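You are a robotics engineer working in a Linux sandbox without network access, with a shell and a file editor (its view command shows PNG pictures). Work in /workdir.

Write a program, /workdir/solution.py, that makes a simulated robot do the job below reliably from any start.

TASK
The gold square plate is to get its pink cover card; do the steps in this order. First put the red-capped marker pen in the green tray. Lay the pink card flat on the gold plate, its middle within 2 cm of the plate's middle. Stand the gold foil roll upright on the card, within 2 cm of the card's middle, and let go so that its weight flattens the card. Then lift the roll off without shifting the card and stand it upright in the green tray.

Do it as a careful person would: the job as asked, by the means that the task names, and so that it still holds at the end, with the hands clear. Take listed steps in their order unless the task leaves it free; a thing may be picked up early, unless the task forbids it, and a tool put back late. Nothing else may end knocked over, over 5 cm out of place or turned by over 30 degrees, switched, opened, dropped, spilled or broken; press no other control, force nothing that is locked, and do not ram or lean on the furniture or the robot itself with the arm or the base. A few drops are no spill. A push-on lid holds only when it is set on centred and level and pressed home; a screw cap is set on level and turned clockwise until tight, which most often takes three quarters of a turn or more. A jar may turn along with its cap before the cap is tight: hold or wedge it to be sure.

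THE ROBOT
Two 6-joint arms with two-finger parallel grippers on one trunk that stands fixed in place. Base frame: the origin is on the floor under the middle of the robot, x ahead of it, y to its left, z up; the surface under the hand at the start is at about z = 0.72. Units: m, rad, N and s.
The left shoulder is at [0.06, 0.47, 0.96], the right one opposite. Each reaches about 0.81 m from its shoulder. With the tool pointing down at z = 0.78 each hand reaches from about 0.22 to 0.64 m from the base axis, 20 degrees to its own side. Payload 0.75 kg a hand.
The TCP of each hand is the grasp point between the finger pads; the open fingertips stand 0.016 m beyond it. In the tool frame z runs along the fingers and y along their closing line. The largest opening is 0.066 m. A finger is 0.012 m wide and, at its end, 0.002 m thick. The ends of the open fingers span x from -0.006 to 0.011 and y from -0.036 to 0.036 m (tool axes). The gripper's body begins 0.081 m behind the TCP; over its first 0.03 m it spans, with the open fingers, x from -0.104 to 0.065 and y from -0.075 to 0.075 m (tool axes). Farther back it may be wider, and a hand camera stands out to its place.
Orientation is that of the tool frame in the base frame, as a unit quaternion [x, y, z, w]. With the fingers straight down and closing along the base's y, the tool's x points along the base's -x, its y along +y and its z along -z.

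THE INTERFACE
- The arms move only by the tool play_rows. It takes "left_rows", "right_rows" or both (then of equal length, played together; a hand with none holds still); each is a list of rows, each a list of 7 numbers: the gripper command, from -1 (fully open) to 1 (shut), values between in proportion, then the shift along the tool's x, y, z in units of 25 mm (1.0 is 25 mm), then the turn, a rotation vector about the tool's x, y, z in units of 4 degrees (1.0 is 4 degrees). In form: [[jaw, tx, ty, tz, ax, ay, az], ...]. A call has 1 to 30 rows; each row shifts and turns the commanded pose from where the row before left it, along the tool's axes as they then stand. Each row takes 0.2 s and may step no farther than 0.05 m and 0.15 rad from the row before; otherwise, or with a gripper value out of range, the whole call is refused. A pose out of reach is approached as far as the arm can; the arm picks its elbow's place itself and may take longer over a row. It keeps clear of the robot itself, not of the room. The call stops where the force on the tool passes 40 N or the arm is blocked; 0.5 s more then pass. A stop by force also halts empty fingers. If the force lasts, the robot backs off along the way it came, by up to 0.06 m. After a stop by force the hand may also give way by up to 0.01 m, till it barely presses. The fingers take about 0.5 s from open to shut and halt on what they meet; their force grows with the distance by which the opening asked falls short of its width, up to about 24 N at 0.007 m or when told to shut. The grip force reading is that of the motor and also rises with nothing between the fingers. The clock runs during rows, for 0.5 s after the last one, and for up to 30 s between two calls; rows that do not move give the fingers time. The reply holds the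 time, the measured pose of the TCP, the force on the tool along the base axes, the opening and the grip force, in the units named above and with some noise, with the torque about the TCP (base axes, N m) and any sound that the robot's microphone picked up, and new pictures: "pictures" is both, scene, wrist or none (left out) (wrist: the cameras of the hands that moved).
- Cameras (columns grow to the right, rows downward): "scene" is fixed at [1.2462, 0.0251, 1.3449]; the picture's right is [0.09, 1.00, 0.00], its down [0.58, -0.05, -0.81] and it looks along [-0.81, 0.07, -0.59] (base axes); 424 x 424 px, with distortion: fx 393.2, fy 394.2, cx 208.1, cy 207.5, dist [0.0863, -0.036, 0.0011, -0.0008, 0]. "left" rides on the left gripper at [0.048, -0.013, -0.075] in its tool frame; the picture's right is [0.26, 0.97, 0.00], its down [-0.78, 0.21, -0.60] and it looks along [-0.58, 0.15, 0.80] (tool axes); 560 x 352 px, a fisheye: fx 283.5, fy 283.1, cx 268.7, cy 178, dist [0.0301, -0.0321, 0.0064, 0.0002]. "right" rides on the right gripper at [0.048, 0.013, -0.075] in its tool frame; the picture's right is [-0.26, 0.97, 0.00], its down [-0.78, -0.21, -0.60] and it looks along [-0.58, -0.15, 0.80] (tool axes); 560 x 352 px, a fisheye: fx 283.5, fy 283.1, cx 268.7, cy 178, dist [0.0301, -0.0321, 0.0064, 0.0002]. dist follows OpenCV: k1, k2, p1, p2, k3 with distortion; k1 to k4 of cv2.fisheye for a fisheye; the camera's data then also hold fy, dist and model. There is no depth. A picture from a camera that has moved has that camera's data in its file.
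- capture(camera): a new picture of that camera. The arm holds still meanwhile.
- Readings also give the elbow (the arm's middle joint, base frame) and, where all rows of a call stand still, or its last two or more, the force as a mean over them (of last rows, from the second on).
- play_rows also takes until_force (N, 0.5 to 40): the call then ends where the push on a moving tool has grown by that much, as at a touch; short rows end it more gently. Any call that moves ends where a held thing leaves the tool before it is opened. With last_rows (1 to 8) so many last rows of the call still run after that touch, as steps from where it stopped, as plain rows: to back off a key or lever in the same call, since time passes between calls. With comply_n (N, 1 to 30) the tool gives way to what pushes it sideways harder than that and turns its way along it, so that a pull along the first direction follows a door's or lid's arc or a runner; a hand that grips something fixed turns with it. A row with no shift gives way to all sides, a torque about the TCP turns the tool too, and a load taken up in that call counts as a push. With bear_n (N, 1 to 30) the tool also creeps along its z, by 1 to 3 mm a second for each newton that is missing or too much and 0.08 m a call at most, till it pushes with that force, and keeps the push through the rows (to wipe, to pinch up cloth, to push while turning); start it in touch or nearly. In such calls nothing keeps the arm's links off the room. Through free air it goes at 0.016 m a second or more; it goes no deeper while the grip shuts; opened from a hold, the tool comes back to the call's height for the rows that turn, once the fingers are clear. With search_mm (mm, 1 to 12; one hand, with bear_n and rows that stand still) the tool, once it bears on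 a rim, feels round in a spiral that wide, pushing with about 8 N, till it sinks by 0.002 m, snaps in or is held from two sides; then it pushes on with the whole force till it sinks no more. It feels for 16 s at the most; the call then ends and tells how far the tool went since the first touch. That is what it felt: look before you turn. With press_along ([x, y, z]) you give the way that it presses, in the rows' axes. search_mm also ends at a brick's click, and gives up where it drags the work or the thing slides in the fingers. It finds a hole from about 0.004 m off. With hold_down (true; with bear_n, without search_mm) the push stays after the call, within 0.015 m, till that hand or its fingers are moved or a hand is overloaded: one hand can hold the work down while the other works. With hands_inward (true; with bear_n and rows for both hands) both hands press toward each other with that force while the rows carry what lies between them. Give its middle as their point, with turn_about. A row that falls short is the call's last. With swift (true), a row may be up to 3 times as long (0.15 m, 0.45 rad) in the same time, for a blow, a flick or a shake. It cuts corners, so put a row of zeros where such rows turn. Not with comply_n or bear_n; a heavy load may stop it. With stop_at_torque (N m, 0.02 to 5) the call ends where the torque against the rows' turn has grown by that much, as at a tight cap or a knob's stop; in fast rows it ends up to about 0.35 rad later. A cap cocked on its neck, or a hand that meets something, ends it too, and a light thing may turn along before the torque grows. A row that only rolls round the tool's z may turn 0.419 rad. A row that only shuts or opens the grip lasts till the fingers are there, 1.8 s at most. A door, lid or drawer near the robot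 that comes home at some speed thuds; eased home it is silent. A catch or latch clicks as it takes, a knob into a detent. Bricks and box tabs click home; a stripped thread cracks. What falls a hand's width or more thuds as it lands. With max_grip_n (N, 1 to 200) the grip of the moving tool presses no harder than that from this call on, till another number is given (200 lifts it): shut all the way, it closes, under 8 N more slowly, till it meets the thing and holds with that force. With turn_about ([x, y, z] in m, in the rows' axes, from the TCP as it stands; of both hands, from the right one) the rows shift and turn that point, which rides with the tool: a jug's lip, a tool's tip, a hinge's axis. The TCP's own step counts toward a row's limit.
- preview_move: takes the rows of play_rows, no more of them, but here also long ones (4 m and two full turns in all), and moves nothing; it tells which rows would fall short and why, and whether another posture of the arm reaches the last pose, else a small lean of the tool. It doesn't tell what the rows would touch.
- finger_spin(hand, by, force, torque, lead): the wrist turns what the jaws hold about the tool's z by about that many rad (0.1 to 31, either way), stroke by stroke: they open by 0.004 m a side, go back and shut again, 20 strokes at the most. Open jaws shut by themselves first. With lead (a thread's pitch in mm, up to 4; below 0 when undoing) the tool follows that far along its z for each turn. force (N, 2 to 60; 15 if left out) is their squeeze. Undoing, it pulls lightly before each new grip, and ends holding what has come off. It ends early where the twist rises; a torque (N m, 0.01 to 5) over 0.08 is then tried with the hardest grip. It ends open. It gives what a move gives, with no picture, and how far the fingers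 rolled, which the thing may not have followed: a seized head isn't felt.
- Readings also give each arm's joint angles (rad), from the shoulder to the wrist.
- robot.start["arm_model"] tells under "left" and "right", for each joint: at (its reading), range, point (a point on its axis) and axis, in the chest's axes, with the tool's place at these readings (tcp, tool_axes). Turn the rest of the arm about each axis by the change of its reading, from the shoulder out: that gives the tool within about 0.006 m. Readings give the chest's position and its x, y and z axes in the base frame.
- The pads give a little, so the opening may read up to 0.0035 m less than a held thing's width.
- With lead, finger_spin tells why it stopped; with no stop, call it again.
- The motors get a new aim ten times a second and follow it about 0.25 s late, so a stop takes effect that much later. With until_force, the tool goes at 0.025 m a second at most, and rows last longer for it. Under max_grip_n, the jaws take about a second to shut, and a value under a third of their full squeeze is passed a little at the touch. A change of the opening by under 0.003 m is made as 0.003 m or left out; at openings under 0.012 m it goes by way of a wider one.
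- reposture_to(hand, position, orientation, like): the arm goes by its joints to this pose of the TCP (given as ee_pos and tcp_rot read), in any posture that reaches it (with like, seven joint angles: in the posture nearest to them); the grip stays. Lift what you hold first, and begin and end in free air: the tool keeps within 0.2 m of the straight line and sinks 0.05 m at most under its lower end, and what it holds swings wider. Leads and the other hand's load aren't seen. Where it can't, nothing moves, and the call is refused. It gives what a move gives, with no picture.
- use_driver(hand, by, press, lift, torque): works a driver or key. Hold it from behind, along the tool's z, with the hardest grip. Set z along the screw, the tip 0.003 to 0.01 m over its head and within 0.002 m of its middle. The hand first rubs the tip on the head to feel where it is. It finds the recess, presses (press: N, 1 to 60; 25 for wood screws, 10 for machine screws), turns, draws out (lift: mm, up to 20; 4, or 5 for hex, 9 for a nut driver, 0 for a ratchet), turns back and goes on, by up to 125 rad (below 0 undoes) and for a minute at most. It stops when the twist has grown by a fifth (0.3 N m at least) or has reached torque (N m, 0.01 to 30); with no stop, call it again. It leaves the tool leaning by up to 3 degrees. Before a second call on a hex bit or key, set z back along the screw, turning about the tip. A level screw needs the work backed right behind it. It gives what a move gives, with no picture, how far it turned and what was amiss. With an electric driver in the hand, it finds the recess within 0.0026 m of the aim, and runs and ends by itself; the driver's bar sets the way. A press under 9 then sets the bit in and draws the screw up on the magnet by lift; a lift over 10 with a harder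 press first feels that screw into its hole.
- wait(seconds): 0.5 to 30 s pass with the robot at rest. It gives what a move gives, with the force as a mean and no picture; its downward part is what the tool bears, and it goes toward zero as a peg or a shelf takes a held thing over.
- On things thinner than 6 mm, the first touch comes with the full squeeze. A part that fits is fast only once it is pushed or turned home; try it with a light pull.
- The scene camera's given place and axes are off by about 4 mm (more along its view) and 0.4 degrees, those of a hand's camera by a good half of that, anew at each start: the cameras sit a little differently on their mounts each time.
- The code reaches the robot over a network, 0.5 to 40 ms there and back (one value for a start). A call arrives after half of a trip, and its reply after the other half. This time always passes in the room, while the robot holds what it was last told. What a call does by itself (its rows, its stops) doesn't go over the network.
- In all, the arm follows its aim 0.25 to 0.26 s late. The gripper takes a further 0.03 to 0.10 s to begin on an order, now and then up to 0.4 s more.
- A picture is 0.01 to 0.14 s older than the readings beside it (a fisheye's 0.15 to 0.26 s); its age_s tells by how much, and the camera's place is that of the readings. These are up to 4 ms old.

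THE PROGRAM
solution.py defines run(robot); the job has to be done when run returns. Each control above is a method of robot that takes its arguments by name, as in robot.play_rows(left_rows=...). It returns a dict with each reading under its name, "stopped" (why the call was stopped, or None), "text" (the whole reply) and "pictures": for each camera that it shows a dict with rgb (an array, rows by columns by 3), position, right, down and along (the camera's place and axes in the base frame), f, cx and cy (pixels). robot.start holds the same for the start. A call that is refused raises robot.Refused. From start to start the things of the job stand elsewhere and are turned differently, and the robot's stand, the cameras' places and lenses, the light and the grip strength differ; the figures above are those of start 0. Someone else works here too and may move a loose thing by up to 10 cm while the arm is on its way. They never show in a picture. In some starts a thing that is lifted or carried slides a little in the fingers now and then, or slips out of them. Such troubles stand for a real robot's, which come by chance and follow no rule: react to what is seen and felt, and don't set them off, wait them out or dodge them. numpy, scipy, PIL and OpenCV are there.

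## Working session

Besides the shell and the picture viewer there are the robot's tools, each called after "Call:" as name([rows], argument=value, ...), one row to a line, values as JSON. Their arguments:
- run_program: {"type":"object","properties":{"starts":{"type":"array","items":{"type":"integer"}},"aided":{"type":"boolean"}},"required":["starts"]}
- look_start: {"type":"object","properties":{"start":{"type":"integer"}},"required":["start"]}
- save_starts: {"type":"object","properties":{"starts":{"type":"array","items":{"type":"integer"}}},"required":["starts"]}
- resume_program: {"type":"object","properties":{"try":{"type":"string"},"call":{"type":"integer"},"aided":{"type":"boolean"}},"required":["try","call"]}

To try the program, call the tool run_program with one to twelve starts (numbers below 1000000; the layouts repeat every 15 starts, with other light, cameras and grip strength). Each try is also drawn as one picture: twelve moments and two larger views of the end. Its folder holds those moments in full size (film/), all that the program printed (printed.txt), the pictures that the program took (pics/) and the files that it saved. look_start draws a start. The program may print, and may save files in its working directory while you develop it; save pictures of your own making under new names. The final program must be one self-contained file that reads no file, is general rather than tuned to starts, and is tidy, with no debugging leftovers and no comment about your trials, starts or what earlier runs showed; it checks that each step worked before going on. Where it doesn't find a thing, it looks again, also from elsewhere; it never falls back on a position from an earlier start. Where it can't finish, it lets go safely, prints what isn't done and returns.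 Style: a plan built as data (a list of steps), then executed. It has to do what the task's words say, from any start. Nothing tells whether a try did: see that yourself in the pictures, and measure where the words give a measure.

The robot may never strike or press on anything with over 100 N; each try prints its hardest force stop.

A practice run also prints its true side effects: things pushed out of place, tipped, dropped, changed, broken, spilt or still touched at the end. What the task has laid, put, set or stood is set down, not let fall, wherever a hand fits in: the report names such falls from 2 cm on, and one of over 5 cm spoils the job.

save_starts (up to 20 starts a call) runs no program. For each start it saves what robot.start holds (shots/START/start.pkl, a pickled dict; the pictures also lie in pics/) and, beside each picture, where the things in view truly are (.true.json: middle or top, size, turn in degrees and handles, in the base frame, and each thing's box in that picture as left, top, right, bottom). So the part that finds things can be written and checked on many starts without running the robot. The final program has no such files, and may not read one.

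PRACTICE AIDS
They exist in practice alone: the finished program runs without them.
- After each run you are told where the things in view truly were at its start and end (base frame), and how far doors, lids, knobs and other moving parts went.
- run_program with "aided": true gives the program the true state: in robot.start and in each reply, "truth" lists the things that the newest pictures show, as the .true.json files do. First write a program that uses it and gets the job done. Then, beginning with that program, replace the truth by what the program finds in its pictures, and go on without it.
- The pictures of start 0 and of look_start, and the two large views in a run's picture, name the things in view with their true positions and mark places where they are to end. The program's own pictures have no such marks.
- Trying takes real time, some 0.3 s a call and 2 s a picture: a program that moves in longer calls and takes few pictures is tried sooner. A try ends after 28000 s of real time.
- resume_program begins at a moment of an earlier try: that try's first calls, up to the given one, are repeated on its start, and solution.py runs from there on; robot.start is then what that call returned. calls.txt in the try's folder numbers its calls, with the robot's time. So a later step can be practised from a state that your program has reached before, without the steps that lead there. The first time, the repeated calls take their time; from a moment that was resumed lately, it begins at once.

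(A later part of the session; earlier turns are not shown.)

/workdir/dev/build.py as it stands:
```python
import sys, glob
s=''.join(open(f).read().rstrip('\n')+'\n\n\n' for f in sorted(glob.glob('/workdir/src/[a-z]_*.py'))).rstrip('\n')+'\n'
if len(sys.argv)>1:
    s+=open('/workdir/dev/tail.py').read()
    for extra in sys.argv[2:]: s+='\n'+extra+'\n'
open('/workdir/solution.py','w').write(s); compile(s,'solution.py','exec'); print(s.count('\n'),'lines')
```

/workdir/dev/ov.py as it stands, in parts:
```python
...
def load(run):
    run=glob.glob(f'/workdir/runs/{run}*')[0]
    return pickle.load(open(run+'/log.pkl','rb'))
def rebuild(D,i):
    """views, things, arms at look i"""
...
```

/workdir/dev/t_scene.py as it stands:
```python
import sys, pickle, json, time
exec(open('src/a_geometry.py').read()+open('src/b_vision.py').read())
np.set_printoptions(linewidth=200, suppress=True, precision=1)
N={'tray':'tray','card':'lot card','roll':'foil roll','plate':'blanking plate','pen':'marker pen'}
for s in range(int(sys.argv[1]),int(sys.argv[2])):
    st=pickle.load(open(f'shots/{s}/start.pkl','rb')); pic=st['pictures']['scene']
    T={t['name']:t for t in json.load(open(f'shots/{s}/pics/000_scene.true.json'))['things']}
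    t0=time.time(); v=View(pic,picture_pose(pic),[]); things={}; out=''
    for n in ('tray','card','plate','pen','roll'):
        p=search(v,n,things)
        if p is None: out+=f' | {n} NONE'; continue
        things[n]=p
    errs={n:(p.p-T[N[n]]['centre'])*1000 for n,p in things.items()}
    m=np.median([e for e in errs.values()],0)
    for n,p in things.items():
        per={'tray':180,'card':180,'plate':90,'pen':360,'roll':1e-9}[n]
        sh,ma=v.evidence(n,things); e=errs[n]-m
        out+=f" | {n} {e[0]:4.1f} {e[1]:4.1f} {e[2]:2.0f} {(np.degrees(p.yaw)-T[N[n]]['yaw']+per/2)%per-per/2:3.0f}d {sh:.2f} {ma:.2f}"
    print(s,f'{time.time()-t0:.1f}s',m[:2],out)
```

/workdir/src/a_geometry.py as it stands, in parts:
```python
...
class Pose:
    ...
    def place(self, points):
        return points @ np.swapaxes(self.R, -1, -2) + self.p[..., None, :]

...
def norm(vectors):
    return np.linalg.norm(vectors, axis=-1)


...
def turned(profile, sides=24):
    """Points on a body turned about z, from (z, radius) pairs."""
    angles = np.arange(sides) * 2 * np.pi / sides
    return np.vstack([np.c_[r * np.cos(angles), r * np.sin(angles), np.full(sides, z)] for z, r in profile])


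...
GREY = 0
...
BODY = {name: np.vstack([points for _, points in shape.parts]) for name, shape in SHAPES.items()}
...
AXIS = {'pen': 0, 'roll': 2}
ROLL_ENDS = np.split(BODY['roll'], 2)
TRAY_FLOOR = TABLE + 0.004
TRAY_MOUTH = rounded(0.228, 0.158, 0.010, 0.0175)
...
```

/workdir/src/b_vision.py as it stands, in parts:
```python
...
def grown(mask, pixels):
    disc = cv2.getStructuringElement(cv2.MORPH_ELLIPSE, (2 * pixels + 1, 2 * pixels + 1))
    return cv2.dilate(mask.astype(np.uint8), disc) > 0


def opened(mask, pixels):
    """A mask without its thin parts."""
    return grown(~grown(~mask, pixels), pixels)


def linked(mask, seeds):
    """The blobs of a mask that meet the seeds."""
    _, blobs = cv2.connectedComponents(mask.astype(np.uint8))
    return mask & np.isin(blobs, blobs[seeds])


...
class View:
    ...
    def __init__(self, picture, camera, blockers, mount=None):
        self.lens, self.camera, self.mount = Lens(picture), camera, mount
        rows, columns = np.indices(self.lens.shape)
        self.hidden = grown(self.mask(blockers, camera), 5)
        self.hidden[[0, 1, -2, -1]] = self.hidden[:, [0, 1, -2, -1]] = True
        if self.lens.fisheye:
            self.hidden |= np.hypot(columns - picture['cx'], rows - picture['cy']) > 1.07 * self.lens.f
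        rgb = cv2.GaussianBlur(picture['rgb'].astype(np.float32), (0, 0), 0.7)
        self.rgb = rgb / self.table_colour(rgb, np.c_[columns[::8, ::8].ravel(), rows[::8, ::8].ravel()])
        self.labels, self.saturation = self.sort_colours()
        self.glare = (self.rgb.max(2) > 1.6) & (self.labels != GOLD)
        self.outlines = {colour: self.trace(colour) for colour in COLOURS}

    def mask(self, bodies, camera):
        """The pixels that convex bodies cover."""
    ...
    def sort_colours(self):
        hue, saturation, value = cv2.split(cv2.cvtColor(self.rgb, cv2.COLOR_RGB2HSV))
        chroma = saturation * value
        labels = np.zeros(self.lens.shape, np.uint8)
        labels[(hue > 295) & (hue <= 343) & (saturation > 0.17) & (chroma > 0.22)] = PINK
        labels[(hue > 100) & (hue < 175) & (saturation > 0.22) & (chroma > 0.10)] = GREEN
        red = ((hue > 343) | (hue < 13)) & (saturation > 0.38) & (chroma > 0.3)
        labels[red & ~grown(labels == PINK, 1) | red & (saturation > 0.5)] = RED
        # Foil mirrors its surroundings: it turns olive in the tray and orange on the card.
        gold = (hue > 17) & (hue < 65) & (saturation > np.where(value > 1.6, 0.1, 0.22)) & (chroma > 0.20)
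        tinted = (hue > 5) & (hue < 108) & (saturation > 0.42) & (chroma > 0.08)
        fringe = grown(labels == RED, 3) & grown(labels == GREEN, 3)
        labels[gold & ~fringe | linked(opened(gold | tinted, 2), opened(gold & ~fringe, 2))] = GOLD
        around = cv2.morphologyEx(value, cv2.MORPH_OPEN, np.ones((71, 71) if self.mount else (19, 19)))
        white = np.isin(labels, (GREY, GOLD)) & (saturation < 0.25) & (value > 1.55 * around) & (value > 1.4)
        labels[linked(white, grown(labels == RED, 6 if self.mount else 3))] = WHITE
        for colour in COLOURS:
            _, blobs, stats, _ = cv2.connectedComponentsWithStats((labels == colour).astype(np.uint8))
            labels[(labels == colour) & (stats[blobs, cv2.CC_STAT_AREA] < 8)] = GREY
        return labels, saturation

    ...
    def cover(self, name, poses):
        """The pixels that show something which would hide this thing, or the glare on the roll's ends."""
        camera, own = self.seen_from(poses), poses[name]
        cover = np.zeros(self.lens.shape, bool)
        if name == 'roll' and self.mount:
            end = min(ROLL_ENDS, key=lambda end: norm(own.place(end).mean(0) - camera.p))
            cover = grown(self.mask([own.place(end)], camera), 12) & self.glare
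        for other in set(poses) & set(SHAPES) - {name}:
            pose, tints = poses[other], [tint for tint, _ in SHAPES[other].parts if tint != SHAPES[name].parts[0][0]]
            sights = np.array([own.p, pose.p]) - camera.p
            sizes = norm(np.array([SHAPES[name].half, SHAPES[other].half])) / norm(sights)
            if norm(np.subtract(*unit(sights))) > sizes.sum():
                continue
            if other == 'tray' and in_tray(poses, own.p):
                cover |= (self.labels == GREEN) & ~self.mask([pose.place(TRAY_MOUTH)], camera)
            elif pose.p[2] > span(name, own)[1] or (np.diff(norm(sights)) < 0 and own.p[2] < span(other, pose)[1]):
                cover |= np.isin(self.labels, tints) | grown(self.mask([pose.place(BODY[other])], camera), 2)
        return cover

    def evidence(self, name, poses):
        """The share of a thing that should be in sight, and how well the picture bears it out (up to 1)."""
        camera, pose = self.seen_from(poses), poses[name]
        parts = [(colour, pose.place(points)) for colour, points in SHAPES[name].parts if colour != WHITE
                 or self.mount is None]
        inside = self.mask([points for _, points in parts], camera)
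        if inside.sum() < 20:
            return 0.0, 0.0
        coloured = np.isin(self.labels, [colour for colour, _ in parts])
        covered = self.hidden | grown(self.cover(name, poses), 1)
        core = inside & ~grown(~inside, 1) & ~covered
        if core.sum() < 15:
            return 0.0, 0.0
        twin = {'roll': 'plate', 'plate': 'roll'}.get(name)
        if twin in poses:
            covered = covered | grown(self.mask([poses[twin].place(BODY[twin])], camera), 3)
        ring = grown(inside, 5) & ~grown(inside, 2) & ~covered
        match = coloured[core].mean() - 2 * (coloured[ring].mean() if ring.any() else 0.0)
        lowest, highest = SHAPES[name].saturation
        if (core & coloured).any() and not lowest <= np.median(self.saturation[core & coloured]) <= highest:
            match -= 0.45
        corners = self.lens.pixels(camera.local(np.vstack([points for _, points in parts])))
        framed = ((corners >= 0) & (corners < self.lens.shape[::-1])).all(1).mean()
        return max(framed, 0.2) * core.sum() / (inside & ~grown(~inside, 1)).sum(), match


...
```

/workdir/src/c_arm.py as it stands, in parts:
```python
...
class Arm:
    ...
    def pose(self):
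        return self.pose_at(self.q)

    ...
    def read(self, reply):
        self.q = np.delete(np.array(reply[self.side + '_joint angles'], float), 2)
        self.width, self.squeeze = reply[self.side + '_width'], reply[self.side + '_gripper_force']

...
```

View /workdir/pics/ov.png

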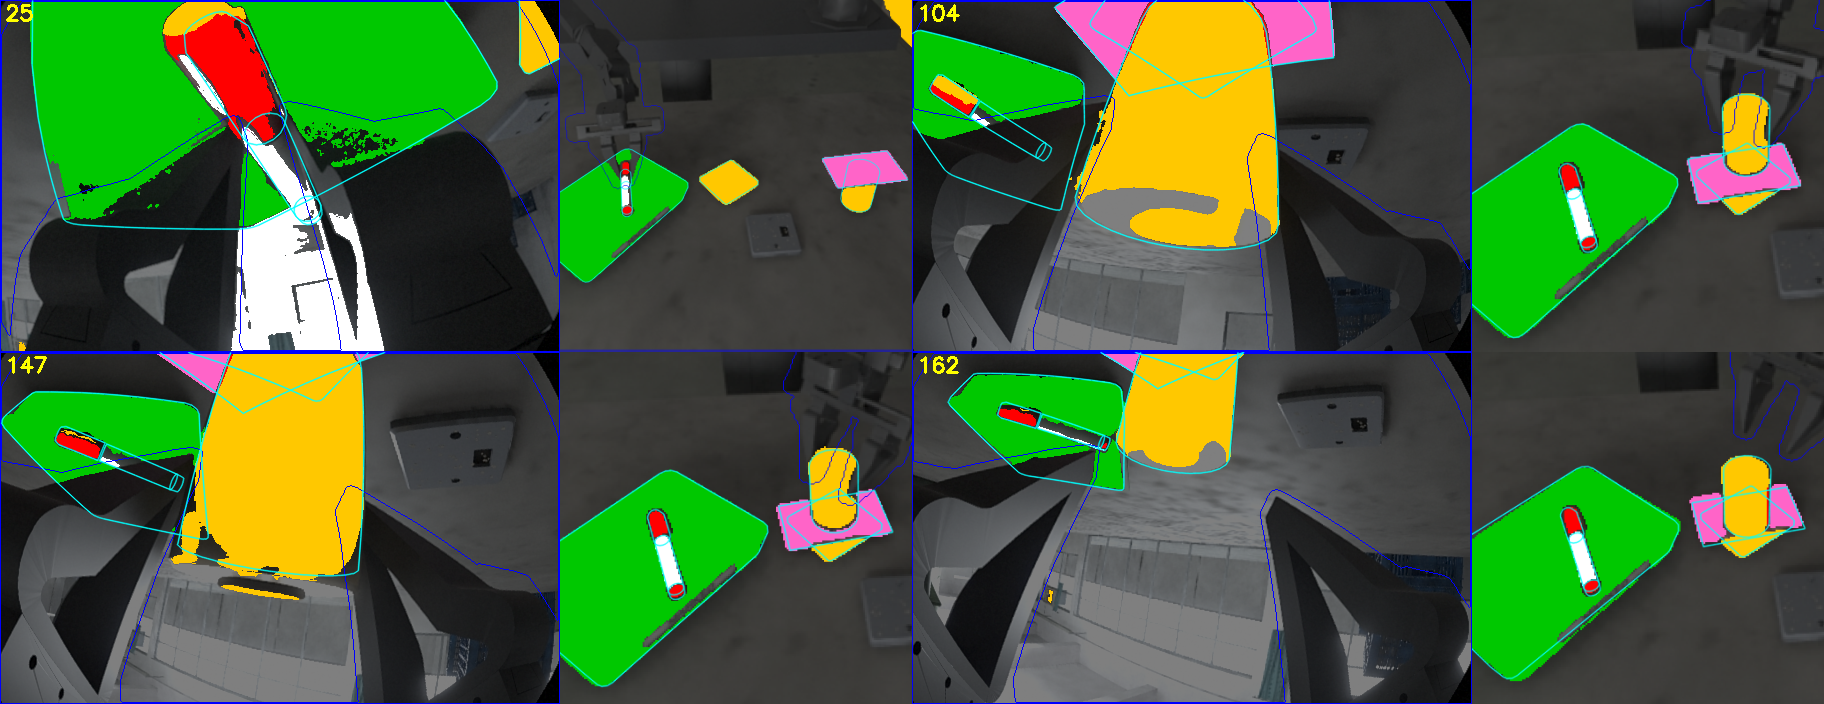

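```bash
cd /workdir && cat > dev/hsv.py <<'E'
"""hsv.py RUN idx cam x0 y0 x1 y1 step"""
exec(open('/workdir/dev/ov.py').read().split("if __name__")[0])
D=load(sys.argv[1]); views,things,arms,arm=rebuild(D,int(sys.argv[2])); v,pic=views[int(sys.argv[3])]
x0,y0,x1,y1,st=map(int,sys.argv[4:9]); h=cv2.cvtColor(v.rgb,cv2.COLOR_RGB2HSV)
for y in range(y0,y1,st): print(y,' '.join(f'{(h[y,x,0]+90)%360-90:4.0f}/{h[y,x,1]*100:2.0f}/{h[y,x,2]:.1f}' for x in range(x0,x1,st)))
E
python3 dev/hsv.py 008_start0 25 1 160 0 270 100 10; echo; python3 dev/hsv.py 008_start0 104 1 20 75 70 115 5; echo; python3 dev/hsv.py 008_start0 147 1 180 170 380 250 12;  echo; python3 dev/hsv.py 008_start0 104 1 200 0 380 100 12
```

```text
0  144/40/1.0  145/40/1.0  143/40/1.0   17/58/0.7   14/71/0.7   13/69/0.7   18/64/0.7  142/40/0.9  142/43/0.9  144/42/0.9  141/43/0.9
10  144/40/1.0  141/37/0.9   13/69/0.7   13/70/0.7   12/70/0.7   11/70/0.7    8/61/0.7   19/56/0.6   11/67/0.7  144/42/0.9  143/44/0.9
20  143/39/1.0   13/70/0.7   13/73/0.7   12/73/0.7   12/72/0.7    4/65/0.7    4/67/0.7    2/51/0.6    1/49/0.7  133/32/0.8  145/42/0.9
30  143/36/1.0   13/71/0.7   13/71/0.7   10/70/0.7   -2/63/0.7   -0/70/0.7    2/69/0.7   -2/56/0.6    1/55/0.5   27/63/0.5  142/41/1.0
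40  143/36/1.0    2/67/1.5   -0/63/1.1   -2/66/0.9    0/69/0.7    1/68/0.7   -3/60/0.7    0/59/0.7   -1/63/0.6   -0/51/0.9  142/36/0.9
50  143/37/1.0    3/62/1.5   -0/62/1.3   -1/64/0.9   -3/61/1.0   -2/63/0.8   -2/62/0.7   -2/58/0.7   -0/63/0.6    0/54/0.5   44/48/0.4
60  144/36/1.1  145/34/1.1   -8/30/2.1  -12/23/2.0   -3/50/1.2   -2/61/0.9   -2/60/0.7   -3/60/0.7   -1/66/0.6    0/61/0.6   -0/42/0.9
70  143/35/1.1  145/34/1.1  138/27/1.1  -21/13/2.4   -9/31/1.7   -2/55/1.0   -2/59/0.8   -2/58/0.7   -0/69/0.6   -1/65/0.6   -0/53/0.6
80  144/33/1.2  145/33/1.2  145/31/1.2   64/ 8/1.2  -42/ 6/2.5   -6/38/1.4   -3/60/0.9   -2/59/0.8   -1/66/0.7    1/66/0.6   -0/57/0.6
90  146/32/1.2  144/31/1.2  145/31/1.2  149/30/1.2   -5/18/1.9  -36/ 8/2.3   -3/57/1.0   -2/61/0.8   -1/62/0.8   -2/67/0.7    1/63/0.6

75  143/54/0.9   90/49/0.4  129/35/0.8  143/45/1.3  144/48/1.4  145/46/1.3  143/54/0.8  140/69/0.4  138/62/0.4  138/58/0.4
80  107/28/0.8   12/68/0.6   18/72/0.5   44/67/0.2  115/61/0.2  143/51/0.7  145/42/1.3  145/46/1.4  145/43/1.4  144/48/1.0
85    7/45/1.0    8/68/0.7   12/58/0.6   18/64/0.5   29/69/0.3   41/53/0.3  118/67/0.1  139/67/0.3  140/60/0.6  144/42/1.3
90    4/56/1.1    1/62/1.0    6/65/0.8    8/66/0.6   14/67/0.6   17/68/0.5   30/68/0.3   97/47/0.2  132/61/0.3  134/60/0.4
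95  131/35/0.8    8/45/1.4    2/60/1.1    4/64/0.9    5/67/0.7    8/62/0.6   15/65/0.5   17/71/0.4   40/51/0.3  132/55/0.3
100  146/46/0.9  144/50/0.9   52/22/1.0    2/53/1.3    1/60/1.0    4/63/0.8    6/64/0.7    9/62/0.6   10/70/0.5   34/47/0.3
105  147/45/0.9  145/48/0.8  145/49/0.9  138/40/1.0    6/37/1.6   -1/55/1.2    1/59/0.9    3/63/0.8    4/63/0.7  139/25/0.5
110  146/45/1.0  145/45/0.8  144/48/0.9  143/47/1.0  144/46/1.1   69/15/1.2    1/49/1.4   -0/55/1.0    3/28/0.5  155/14/1.1

170   41/28/0.4   41/50/0.5   40/44/0.4   43/57/0.6   44/59/0.7   43/59/0.7   42/62/0.7   42/64/0.7   41/65/0.7   41/62/0.7   42/64/0.7   42/62/0.7   42/65/0.8   42/64/0.8   41/62/0.8   38/42/0.7   24/20/0.2
182   42/31/0.5   40/45/0.6   43/35/0.5   43/44/0.6   42/54/0.7   40/56/0.7   42/58/0.7   41/59/0.7   41/60/0.7   40/59/0.7   41/58/0.7   39/60/0.8   39/60/0.8   41/62/0.8   41/60/0.7   38/34/0.4   57/14/0.2
194   37/27/0.6   38/34/0.8   39/24/0.6   40/27/0.6   42/38/0.7   40/47/0.7   41/53/0.7   43/54/0.7   43/56/0.7   42/53/0.7   41/54/0.7   42/55/0.8   40/55/0.8   41/57/0.8   40/53/0.7   29/16/0.3   38/ 7/0.2
206   38/35/1.5   39/27/1.4   40/18/1.1   38/19/0.9   39/27/0.8   41/38/0.7   42/47/0.7   41/48/0.7   43/48/0.7   42/47/0.7   40/45/0.8   38/43/0.8   39/44/0.8   37/45/0.8   38/38/0.6   42/17/0.5  227/ 6/0.2
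218  250/ 2/3.0  263/ 2/3.0  263/ 2/3.0  261/ 2/3.0  269/ 1/3.0   36/18/1.7   40/37/0.7   37/30/0.5   37/28/0.5   40/42/0.8   39/36/0.9   35/26/1.0   37/28/1.0   37/27/0.9   39/22/0.7   23/11/0.6  240/ 5/0.3
230  211/ 9/2.8  212/ 8/2.8  222/ 4/3.0  235/ 2/2.8   18/ 8/0.8   -4/ 5/0.5   24/ 4/0.5   36/ 7/0.5   32/ 8/1.5  268/ 2/3.0  -89/ 2/3.0  -47/ 1/2.8   29/ 7/1.6   38/ 7/1.3   32/12/1.0   40/ 3/0.6  228/ 4/0.3
242  210/ 6/1.7  214/ 6/2.1  214/ 6/2.1  208/ 7/1.8  208/ 8/2.3  210/ 8/2.2   30/10/2.1   31/24/2.1   29/28/1.4   26/15/0.7   21/ 6/1.0  256/ 2/3.0  258/ 2/3.0  260/ 2/3.0  258/ 2/3.0  219/ 2/0.8  245/ 6/0.4

0  -31/33/2.2  -26/34/2.2  -27/33/2.2  -25/33/2.0   16/63/1.4   27/76/1.0   35/84/0.9   38/88/1.0   31/84/1.0   21/76/1.4   18/72/1.7   16/67/1.9  -26/33/1.7  -26/34/1.8  -43/26/1.7
12  -27/34/2.2  -32/31/2.2  -34/28/2.1    8/53/1.7   21/70/1.1   33/77/0.7   38/84/0.7   39/85/0.7   34/89/0.7   23/79/1.1   19/76/1.6   16/69/1.9   10/55/1.9  -26/34/1.8  -26/35/1.9
24  -28/33/2.3  -28/33/2.3  -27/29/2.1   18/64/1.3   28/73/0.8   41/81/0.6   40/81/0.6   41/85/0.6   38/85/0.6   26/82/0.9   21/75/1.5   18/71/1.8   12/61/1.9  -25/34/1.8  -27/35/1.9
36  -44/24/2.1  -29/32/2.3    7/49/1.7   27/71/1.0   37/77/0.7   41/77/0.6   43/85/0.6   41/83/0.6   39/80/0.6   31/84/0.8   23/78/1.2   21/74/1.5   15/65/1.8  -14/41/2.1  -27/34/2.1
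48  -47/23/2.2  -30/31/2.3   18/62/1.3   31/74/0.8   40/78/0.6   40/80/0.6   43/81/0.6   42/79/0.7   43/79/0.6   37/82/0.7   30/78/0.9   27/76/1.0   19/65/1.4   -5/45/2.0  -28/34/2.1
60  -33/28/2.4    1/33/1.4   27/68/0.9   35/78/0.7   40/80/0.6   40/80/0.6   41/82/0.6   42/80/0.7   42/78/0.7   41/79/0.7   38/83/0.7   38/79/0.7   29/70/1.0    5/49/1.8  -28/33/2.2
72  -30/28/2.5   28/54/0.9   37/74/0.7   40/76/0.6   41/81/0.6   43/80/0.6   42/79/0.6   42/81/0.7   42/80/0.7   42/80/0.7   41/78/0.7   41/77/0.7   36/72/0.8   16/53/1.4  216/ 3/1.1
84  231/ 2/1.2   39/63/0.6   41/71/0.6   41/74/0.6   44/74/0.6   42/75/0.6   41/76/0.7   43/78/0.7   43/79/0.7   42/78/0.7   41/78/0.7   43/77/0.7   41/70/0.7   30/51/1.0  193/ 1/1.2
96   52/40/0.6   41/68/0.6   41/73/0.6   42/75/0.6   43/71/0.6   41/74/0.7   42/78/0.7   42/75/0.8   43/77/0.8   42/75/0.8   43/76/0.8   42/76/0.8   42/71/0.8   40/54/0.8  255/ 2/1.1
```

```bash
cd /workdir && python3 - <<'E'
p='src/b_vision.py'; s=open(p).read()
old=s[s.index("        # Foil mirrors"):s.index("        around = cv2.morph")]
new='''        gold = (hue > 17) & (hue < 65) & (saturation > np.where(value > 1.6, 0.1, 0.22)) & (chroma > 0.20)
        labels[gold] = GOLD
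        # Foil turns olive in the tray and red on the card, and the cap orange: such hues go with the nearest pure one.
        warm, thin = ((hue > 343) | (hue < 108)) & (saturation > 0.4) & (chroma > 0.08), 2 if self.mount else 1
        pure_gold = opened(gold & (hue > 26), thin)
        pure_red = opened(red & (saturation > 0.5) & ((hue > 343) | (hue < 5)), thin)
        golden = distance_to(pure_gold) < distance_to(pure_red)
        labels[linked(opened(gold | warm, thin), pure_gold) & golden] = GOLD
        labels[linked(warm | gold, pure_red) & ~golden & ((hue > 343) | (hue < 65))] = RED
'''
s=s.replace(old,new)
s=s.replace('''def linked(mask, seeds):''','''def distance_to(mask):
    return cv2.distanceTransform((~mask).astype(np.uint8), cv2.DIST_L2, 3)


def linked(mask, seeds):''')
s=s.replace('''        self.glare = (self.rgb.max(2) > 1.6) & (self.labels != GOLD)
''','')
s=s.replace('''"""The pixels that show something which would hide this thing, or the glare on the roll's ends."""''','''"""The pixels that show something which would hide this thing; close by, the roll's end is lost in glare."""''')
s=s.replace('''            end = min(ROLL_ENDS, key=lambda end: norm(own.place(end).mean(0) - camera.p))
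            cover = grown(self.mask([own.place(end)], camera), 12) & self.glare
''','''            cover = self.mask([max(map(own.place, ROLL_ENDS), key=lambda end: end[:, 2].mean())], camera)
''')
open(p,'w').write(s)
p='src/a_geometry.py'; s=open(p).read()
s=s.replace("ROLL_ENDS = np.split(BODY['roll'], 2)\n","ROLL_ENDS = [turned([(end * 0.030, 0.031), (end * 0.046, 0.031)]) for end in (-1, 1)]\n")
open(p,'w').write(s)
E
(python3 dev/replay.py -q 008_start0 | cut -c1-230 > /tmp/r0.txt & python3 dev/replay.py -q 008_start1 | cut -c1-230 > /tmp/r1.txt; wait; cat /tmp/r0.txt /tmp/r1.txt); L=1 python3 dev/replay.py 008_start0 25 104 147 162; (python3 dev/t_scene.py 0 30 > /tmp/s0.txt & python3 dev/t_scene.py 30 60 > /tmp/s1.txt; wait; cat /tmp/s0.txt /tmp/s1.txt | cut -c1-220 | awk '{print}' | grep -c .; cat /tmp/s0.txt /tmp/s1.txt | grep NONE; cat /tmp/s0.txt | cut -c1-220 | head -30)
```

```text
== 008_start0
 28 0.2s tray[2,1,1] card[-2,0,0] roll[-2,0,1] plate[0,1,1] pen![1,0,0] | r [ 9.3  1.  -2.8] [-2.1  0.4  1.2] loc [-0.1  1.1  1.5] | slid [1.6 0.8 1.1] [-2.  -3.3 -3.7] tilt 1/4
== 008_start1
 28 0.2s tray[2,1,1] card[-2,0,0] roll[-2,0,1] plate[0,1,1] pen![1,0,0] | r [ 9.3  1.  -2.8] [-2.1  0.4  1.2] loc [-0.1  1.1  1.5] | slid [1.6 0.8 1.1] [-2.  -3.3 -3.7] tilt 1/4
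60
14 0.5s [-4.3  5.1]  | roll NONE | tray  2.0 -0.7  0  -1d 1.00 1.00 | card -0.1  3.2 -0  -0d 1.00 1.00 | plate  0.1  0.7  0  -0d 1.00 1.00 | pen -0.4 -1.0 -0  -1d 1.00 0.97
31 0.4s [-13.1   6.1]  | roll NONE | tray  0.6 -3.4  0  -0d 1.00 1.00 | card  1.8  0.1 -0   0d 1.00 1.00 | plate -1.1  0.4  0  -0d 1.00 1.00 | pen -0.6 -0.1 -0   0d 1.00 0.97
51 0.5s [ 0.2 -0.8]  | roll NONE | tray  0.4 -1.2  0   0d 1.00 1.00 | card -0.4  0.7 -0   0d 1.00 1.00 | plate -0.7 -0.1  0  -0d 1.00 1.00 | pen  1.7  0.1 -0  -0d 1.00 0.97
52 0.7s [ 3.5 -2.4]  | roll NONE | tray  0.3  0.6  0  -0d 1.00 1.00 | card -0.5 -0.1 -0   0d 1.00 0.99 | plate -0.3  0.1  0  -0d 1.00 1.00 | pen  2.0 -2.4 -0   0d 1.00 0.96
0 0.6s [5.6 4.4]  | tray  0.4  1.3  0  -0d 1.00 0.97 | card -1.5 -0.3 -0  -0d 1.00 1.00 | plate  0.0  0.4  0   0d 1.00 1.00 | pen  4.3 -1.2 -0   0d 1.00 0.96 | roll -1.7  0.0  0   0d 0.40 1.00
1 0.6s [-3.3 11.6]  | tray  0.0 -5.4  0  -0d 1.00 0.95 | card  0.4  2.3 -0   0d 1.00 1.00 | plate -1.2  0.0  0  -0d 1.00 1.00 | pen -1.5 -1.5 -0  -1d 1.00 0.97 | roll  1.3  0.6  0   0d 0.39 1.00
2 0.6s [0.3 5.9]  | tray  0.0 -2.7  0  -1d 1.00 1.00 | card -0.3  4.3 -0  -5d 1.00 1.00 | plate  1.3  0.0  0  -0d 1.00 1.00 | pen -0.9 -0.3 -0  -1d 1.00 0.96 | roll  0.1  2.7  0   0d 0.48 1.00
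3 0.8s [3.9 0.1]  | tray  1.1  0.5  0  -0d 1.00 1.00 | card -0.6  0.0 -0   1d 1.00 0.99 | plate  0.0 -0.2  0   0d 0.81 1.00 | pen  2.2  0.5 -0  -1d 1.00 0.96 | roll -0.5 -0.6  0   0d 0.33 1.00
4 0.4s [-1.5  9.3]  | tray  3.7  0.0  0   1d 1.00 1.00 | card -1.1 -0.5 -0   1d 1.00 0.99 | plate  1.3 -1.2  0  -0d 1.00 1.00 | pen  0.0  0.8 -0  -0d 1.00 0.96 | roll -0.8  0.4  0  -0d 0.32 1.00
5 0.4s [-8.6 12.2]  | tray  3.4 -5.1  0  -0d 1.00 1.00 | card -1.2  5.5 -0  -1d 1.00 1.00 | plate -0.3  0.0  0   0d 1.00 1.00 | pen  0.4 -0.4 -0  -1d 1.00 0.96 | roll  0.0  4.9  0  -0d 0.28 1.00
6 0.5s [ 7.6 -4.6]  | tray  0.0  3.2  0   0d 1.00 1.00 | card -0.7 -1.5 -0  -0d 1.00 1.00 | plate  0.0  0.0  0  -0d 1.00 1.00 | pen  3.2  1.4 -0  -1d 1.00 0.95 | roll -0.9 -0.9  0  -0d 0.26 1.00
7 0.6s [-3.4  2.1]  | tray -1.7  0.5  0  -1d 1.00 1.00 | card  0.2  0.0 -0  -0d 1.00 1.00 | plate -1.6  0.2  0  -1d 1.00 1.00 | pen  1.9 -1.8 -0 -180d 1.00 0.95 | roll  0.0 -0.2  0   0d 0.31 1.00
8 0.5s [ 3.5 -3.3]  | tray  1.6  3.1  0   0d 1.00 1.00 | card -2.9 -0.7 -0   0d 1.00 1.00 | plate  0.0  0.2  0   0d 1.00 1.00 | pen  1.1 -4.3 -0   1d 1.00 0.94 | roll -3.7  0.0  0   0d 0.36 0.99
9 0.5s [12.3  7.8]  | tray  0.0 -1.9  0   0d 1.00 1.00 | card -0.9  0.0 -0   0d 1.00 0.99 | plate  0.3 -0.3  0   1d 0.40 1.00 | pen  3.0  0.7 -0  -0d 1.00 0.97 | roll -0.5  0.1  0   0d 0.39 1.00
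10 0.5s [-2.7 -3.7]  | tray  0.9  4.4  0  -0d 1.00 1.00 | card -1.9 -1.0 -0   0d 1.00 0.99 | plate  0.0 -0.1  0   0d 1.00 1.00 | pen  1.1  2.0 -0   0d 1.00 0.95 | roll -2.4  0.0  0  -0d 0.26 1.00
11 0.6s [-3.1  2.4]  | tray  3.1 -1.6  0   1d 1.00 0.97 | card -0.4  2.2 -0   1d 1.00 0.99 | plate  0.4  0.0  0  -1d 1.00 1.00 | pen -0.4 -3.8 -0   1d 1.00 0.95 | roll  0.0  2.2  0  -0d 0.37 1.00
12 0.5s [ 3.1 -1.1]  | tray -1.8  1.1  0  -0d 1.00 1.00 | card -0.5 -0.7 -0  -0d 1.00 0.98 | plate  0.3  0.2  0  -0d 1.00 1.00 | pen  0.5 -1.4 -0  -0d 1.00 0.97 | roll  0.0  0.0  0   0d 0.44 1.00
13 0.5s [-0.   3.3]  | tray -1.3 -2.6  0  -0d 1.00 1.00 | card  1.0  1.2 -0   0d 1.00 0.99 | plate -0.6 -0.7  0  -0d 1.00 1.00 | pen  0.0  0.1 -0   0d 1.00 0.98 | roll  1.6  0.0  0   0d 0.29 1.00
14 0.5s [-4.3  5.1]  | roll NONE | tray  2.0 -0.7  0  -1d 1.00 1.00 | card -0.1  3.2 -0  -0d 1.00 1.00 | plate  0.1  0.7  0  -0d 1.00 1.00 | pen -0.4 -1.0 -0  -1d 1.00 0.97
15 0.5s [ 8.6 -3.1]  | tray  0.0  6.6  0  -0d 1.00 0.96 | card -2.7 -0.9 -0   0d 1.00 1.00 | plate  0.6  1.8  0   0d 1.00 1.00 | pen  5.9  0.0 -0   0d 1.00 0.96 | roll -3.1 -0.6  0   0d 0.30 0.99
16 0.5s [-1.9 10. ]  | tray  0.6 -3.7  0  -0d 1.00 0.97 | card -0.6  2.8 -0   1d 1.00 1.00 | plate -0.4  0.0  0   0d 1.00 1.00 | pen  0.8 -1.8 -0  -1d 1.00 0.98 | roll  0.0  1.6  0  -0d 0.49 1.00
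17 0.6s [-1.8 -7.4]  | tray  1.6  0.1  0   1d 1.00 1.00 | card -0.2 -0.2 -0  -0d 1.00 1.00 | plate  0.6  0.5  0   0d 1.00 1.00 | pen  0.0 -0.9 -0  -0d 1.00 0.96 | roll -0.3  0.0  0   0d 0.45 1.00
18 0.4s [-1.5 -7.6]  | tray  0.8  3.7  0   0d 1.00 1.00 | card -1.8 -0.6 -0   1d 1.00 1.00 | plate  0.0  0.0  0   1d 1.00 1.00 | pen  3.3 -0.1 -0   1d 1.00 0.95 | roll -0.7  0.5  0  -0d 0.37 1.00
19 0.8s [ 0.6 -2.7]  | tray -0.4  4.3  0  -0d 1.00 0.96 | card  1.0 -1.6 -0  -0d 1.00 0.99 | plate  0.0  0.0  0  -0d 1.00 1.00 | pen -1.0  1.2 -0  -1d 1.00 0.87 | roll  1.5 -1.2  0   0d 0.39 1.00
20 0.5s [-3.8  8.8]  | tray -1.5 -1.5  0  -1d 1.00 1.00 | card  0.0  0.8 -0  -1d 1.00 1.00 | plate -2.0  0.0  0  -0d 1.00 1.00 | pen  0.0 -2.0 -0  -1d 1.00 0.94 | roll  0.5  0.2  0  -0d 0.22 1.00
21 1.0s [-17.4   0.6]  | tray -1.1 -0.8  0  -0d 1.00 0.98 | card  2.1  0.0 -0   0d 1.00 1.00 | plate -0.6 -0.3  0   0d 0.95 1.00 | pen  0.0  0.2 -0  -0d 1.00 0.95 | roll  2.4  0.5  0   0d 0.44 1.00
22 0.7s [5.9 2.3]  | tray -4.3 -0.8  0  -1d 1.00 1.00 | card  0.5  0.6 -0   0d 1.00 0.99 | plate -1.6  0.0  0  -1d 0.94 1.00 | pen  0.0 -1.0 -0  -1d 1.00 0.97 | roll  0.7  0.6  0  -0d 0.45 1.00
23 0.6s [3.1 6.8]  | tray  1.1 -2.7  0   0d 1.00 1.00 | card  0.0  1.2 -0  -0d 1.00 1.00 | plate -0.4  0.0  0  -0d 1.00 1.00 | pen -0.4 -2.0 -0  -0d 1.00 0.97 | roll  0.1  1.1  0  -0d 0.30 1.00
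24 0.5s [-4.2 13.1]  | tray  4.6 -8.8  0   1d 1.00 1.00 | card -0.0  2.2 -0   0d 1.00 1.00 | plate -1.6  0.0  0   2d 0.94 1.00 | pen  2.2 -6.4 -0   1d 1.00 0.96 | roll  0.0  0.5  0  -0d 0.57 1.00
25 0.6s [-2.5  4.2]  | tray  0.0 -4.1  0  -1d 1.00 0.97 | card  1.2  0.6 -0  -0d 1.00 1.00 | plate -1.7  0.9  0  -0d 1.00 1.00 | pen -4.7  0.0 -0  -0d 1.00 0.95 | roll  1.3 -0.6  0   0d 0.52 1.00
26 0.6s [-7.8 -2.4]  | tray  3.9 -5.6  0   1d 1.00 1.00 | card  0.0  1.3 -0   0d 1.00 0.99 | plate -1.6 -0.4  0  -0d 0.44 1.00 | pen -5.6  0.0 -0   0d 1.00 0.98 | roll  1.0  0.5  0   0d 0.31 1.00
27 0.4s [2.3 7. ]  | tray -2.2 -0.6  0  -1d 1.00 1.00 | card  0.0 -0.5 -0  -0d 1.00 1.00 | plate  0.1  0.0  0  -0d 1.00 1.00 | pen  0.4  1.7 -0   0d 1.00 0.98 | roll -0.4  1.1  0   0d 0.27 0.99
28 0.5s [6.3 3.2]  | tray -1.1 -2.5  0  -0d 1.00 1.00 | card  0.0  1.3 -0   0d 1.00 1.00 | plate -0.6 -0.7  0  -0d 1.00 1.00 | pen  0.2  0.0 -0  -0d 1.00 0.96 | roll  0.5  0.2  0  -0d 0.25 1.00
29 0.5s [-3.8 -3.9]  | tray  0.2 -0.8  0  -1d 1.00 1.00 | card -0.0  0.0 -0  -0d 1.00 1.00 | plate  0.0  0.3  0  -0d 1.00 1.00 | pen  1.4 -1.5 -0  -1d 1.00 0.95 | roll -0.7  1.0  0  -0d 0.24 1.00
```

View /workdir/pics/ov.png

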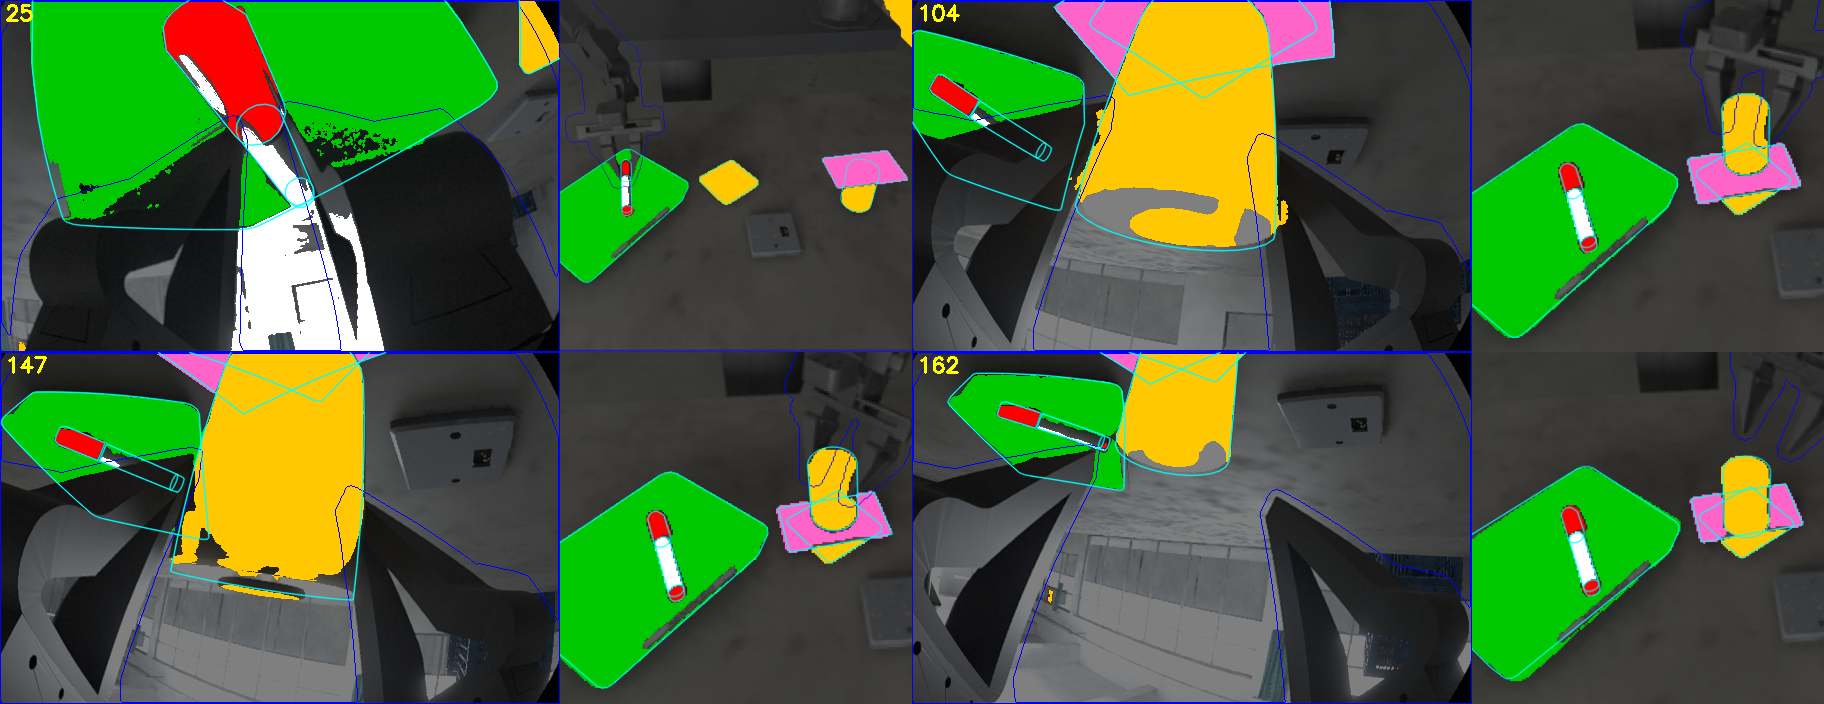

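```bash
cd /workdir && python3 - <<'E'
p='src/b_vision.py'; s=open(p).read()
old=s[s.index("        inside = self.mask([points for _, points in parts], camera)"):s.index("        covered = self.hidden | grown(self.cover")]
new='''        wanted = np.max([colour * self.mask([points], camera) for colour, points in parts], 0)
        inside = wanted != GREY
        if inside.sum() < 20:
            return 0.0, 0.0
        coloured = np.isin(self.labels, [colour for colour, _ in parts])
'''
s=s.replace(old,new)
s=s.replace("match = coloured[core].mean() - 2 *","match = (self.labels == wanted)[core].mean() - 2 *")
s=s.replace("cover |= np.isin(self.labels, tints) | grown(self.mask([pose.place(BODY[other])], camera), 2)",
 "cover |= np.isin(self.labels, tints) | self.mask([pose.place(BODY[other])], camera)")
open(p,'w').write(s)
E
cat > dev/sflag.py <<'E'
import sys,re
for l in sys.stdin:
    bad='NONE' in l
    for m in re.finditer(r'\| (\w+) +(-?[\d.]+) +(-?[\d.]+) +(-?\d+) +(-?\d+)d ([\d.]+) ([\d.]+)',l):
        if abs(float(m[2]))>7 or abs(float(m[3]))>9 or abs(int(m[5]))>4 or float(m[7])<0.85: bad=True
    if bad: print(l.rstrip()[:230])
E
(python3 dev/t_scene.py 0 30 > /tmp/s0.txt & python3 dev/t_scene.py 30 60 > /tmp/s1.txt; wait; cat /tmp/s0.txt /tmp/s1.txt | python3 dev/sflag.py); (python3 dev/replay.py -q 008_start0 | cut -c1-230 > /tmp/r0.txt & python3 dev/replay.py -q 008_start1 | cut -c1-230 > /tmp/r1.txt; wait; cat /tmp/r0.txt /tmp/r1.txt); python3 dev/build.py dev "ATTEMPTS = 10"
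```

```text
2 0.6s [0.3 5.9]  | tray  0.0 -2.7  0  -1d 1.00 1.00 | card -0.3  4.3 -0  -5d 1.00 1.00 | plate  1.3  0.0  0  -0d 1.00 1.00 | pen -0.9 -0.3 -0  -1d 1.00 0.89 | roll  0.1  2.7  0  -0d 0.54 1.00
7 0.7s [-3.4  2.1]  | tray -1.7  0.5  0  -1d 1.00 1.00 | card  0.2  0.0 -0  -0d 1.00 1.00 | plate -1.6  0.2  0  -1d 1.00 1.00 | pen  0.6 -1.5 -0  -0d 1.00 0.82 | roll  0.0 -0.2  0   0d 0.36 1.00
11 0.7s [-3.1  2.4]  | tray  3.1 -1.6  0   1d 1.00 0.97 | card -0.4  2.2 -0   1d 1.00 0.99 | plate  0.4  0.0  0  -1d 1.00 1.00 | pen -0.4 -3.8 -0   1d 1.00 0.82 | roll  0.0  2.2  0  -0d 0.44 1.00
14 0.6s [-4.3  5.1]  | roll NONE | tray  2.0 -0.7  0  -1d 1.00 1.00 | card -0.1  3.2 -0  -0d 1.00 1.00 | plate  0.1  0.7  0  -0d 1.00 1.00 | pen -0.4 -1.0 -0  -1d 1.00 0.90
19 0.9s [ 0.6 -2.7]  | tray -0.4  4.3  0  -0d 1.00 0.96 | card  1.0 -1.6 -0  -0d 1.00 0.99 | plate  0.0  0.0  0  -0d 1.00 1.00 | pen -1.0  1.2 -0  -1d 1.00 0.84 | roll  1.5 -1.3  0  -0d 0.43 1.00
31 0.5s [-13.1   6.1]  | roll NONE | tray  0.6 -3.4  0  -0d 1.00 1.00 | card  1.8  0.1 -0   0d 1.00 1.00 | plate -1.1  0.4  0  -0d 1.00 1.00 | pen -0.6 -0.1 -0   0d 1.00 0.92
51 0.6s [ 0.2 -0.8]  | roll NONE | tray  0.4 -1.2  0   0d 1.00 1.00 | card -0.4  0.7 -0   0d 1.00 1.00 | plate -0.7 -0.1  0  -0d 1.00 1.00 | pen  1.7  0.1 -0  -0d 1.00 0.97
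== 008_start0
 28 0.2s tray[2,1,1] card[-2,0,0] roll[-2,0,1] plate[0,0,1] pen![1,0,0] | r [ 9.3  1.  -2.8] [-2.1  0.4  1.2] loc [-0.1  1.1  1.5] | slid [1.7 0.8 1.1] [-2.  -3.3 -3.7] tilt 1/4
== 008_start1
1467 lines
```

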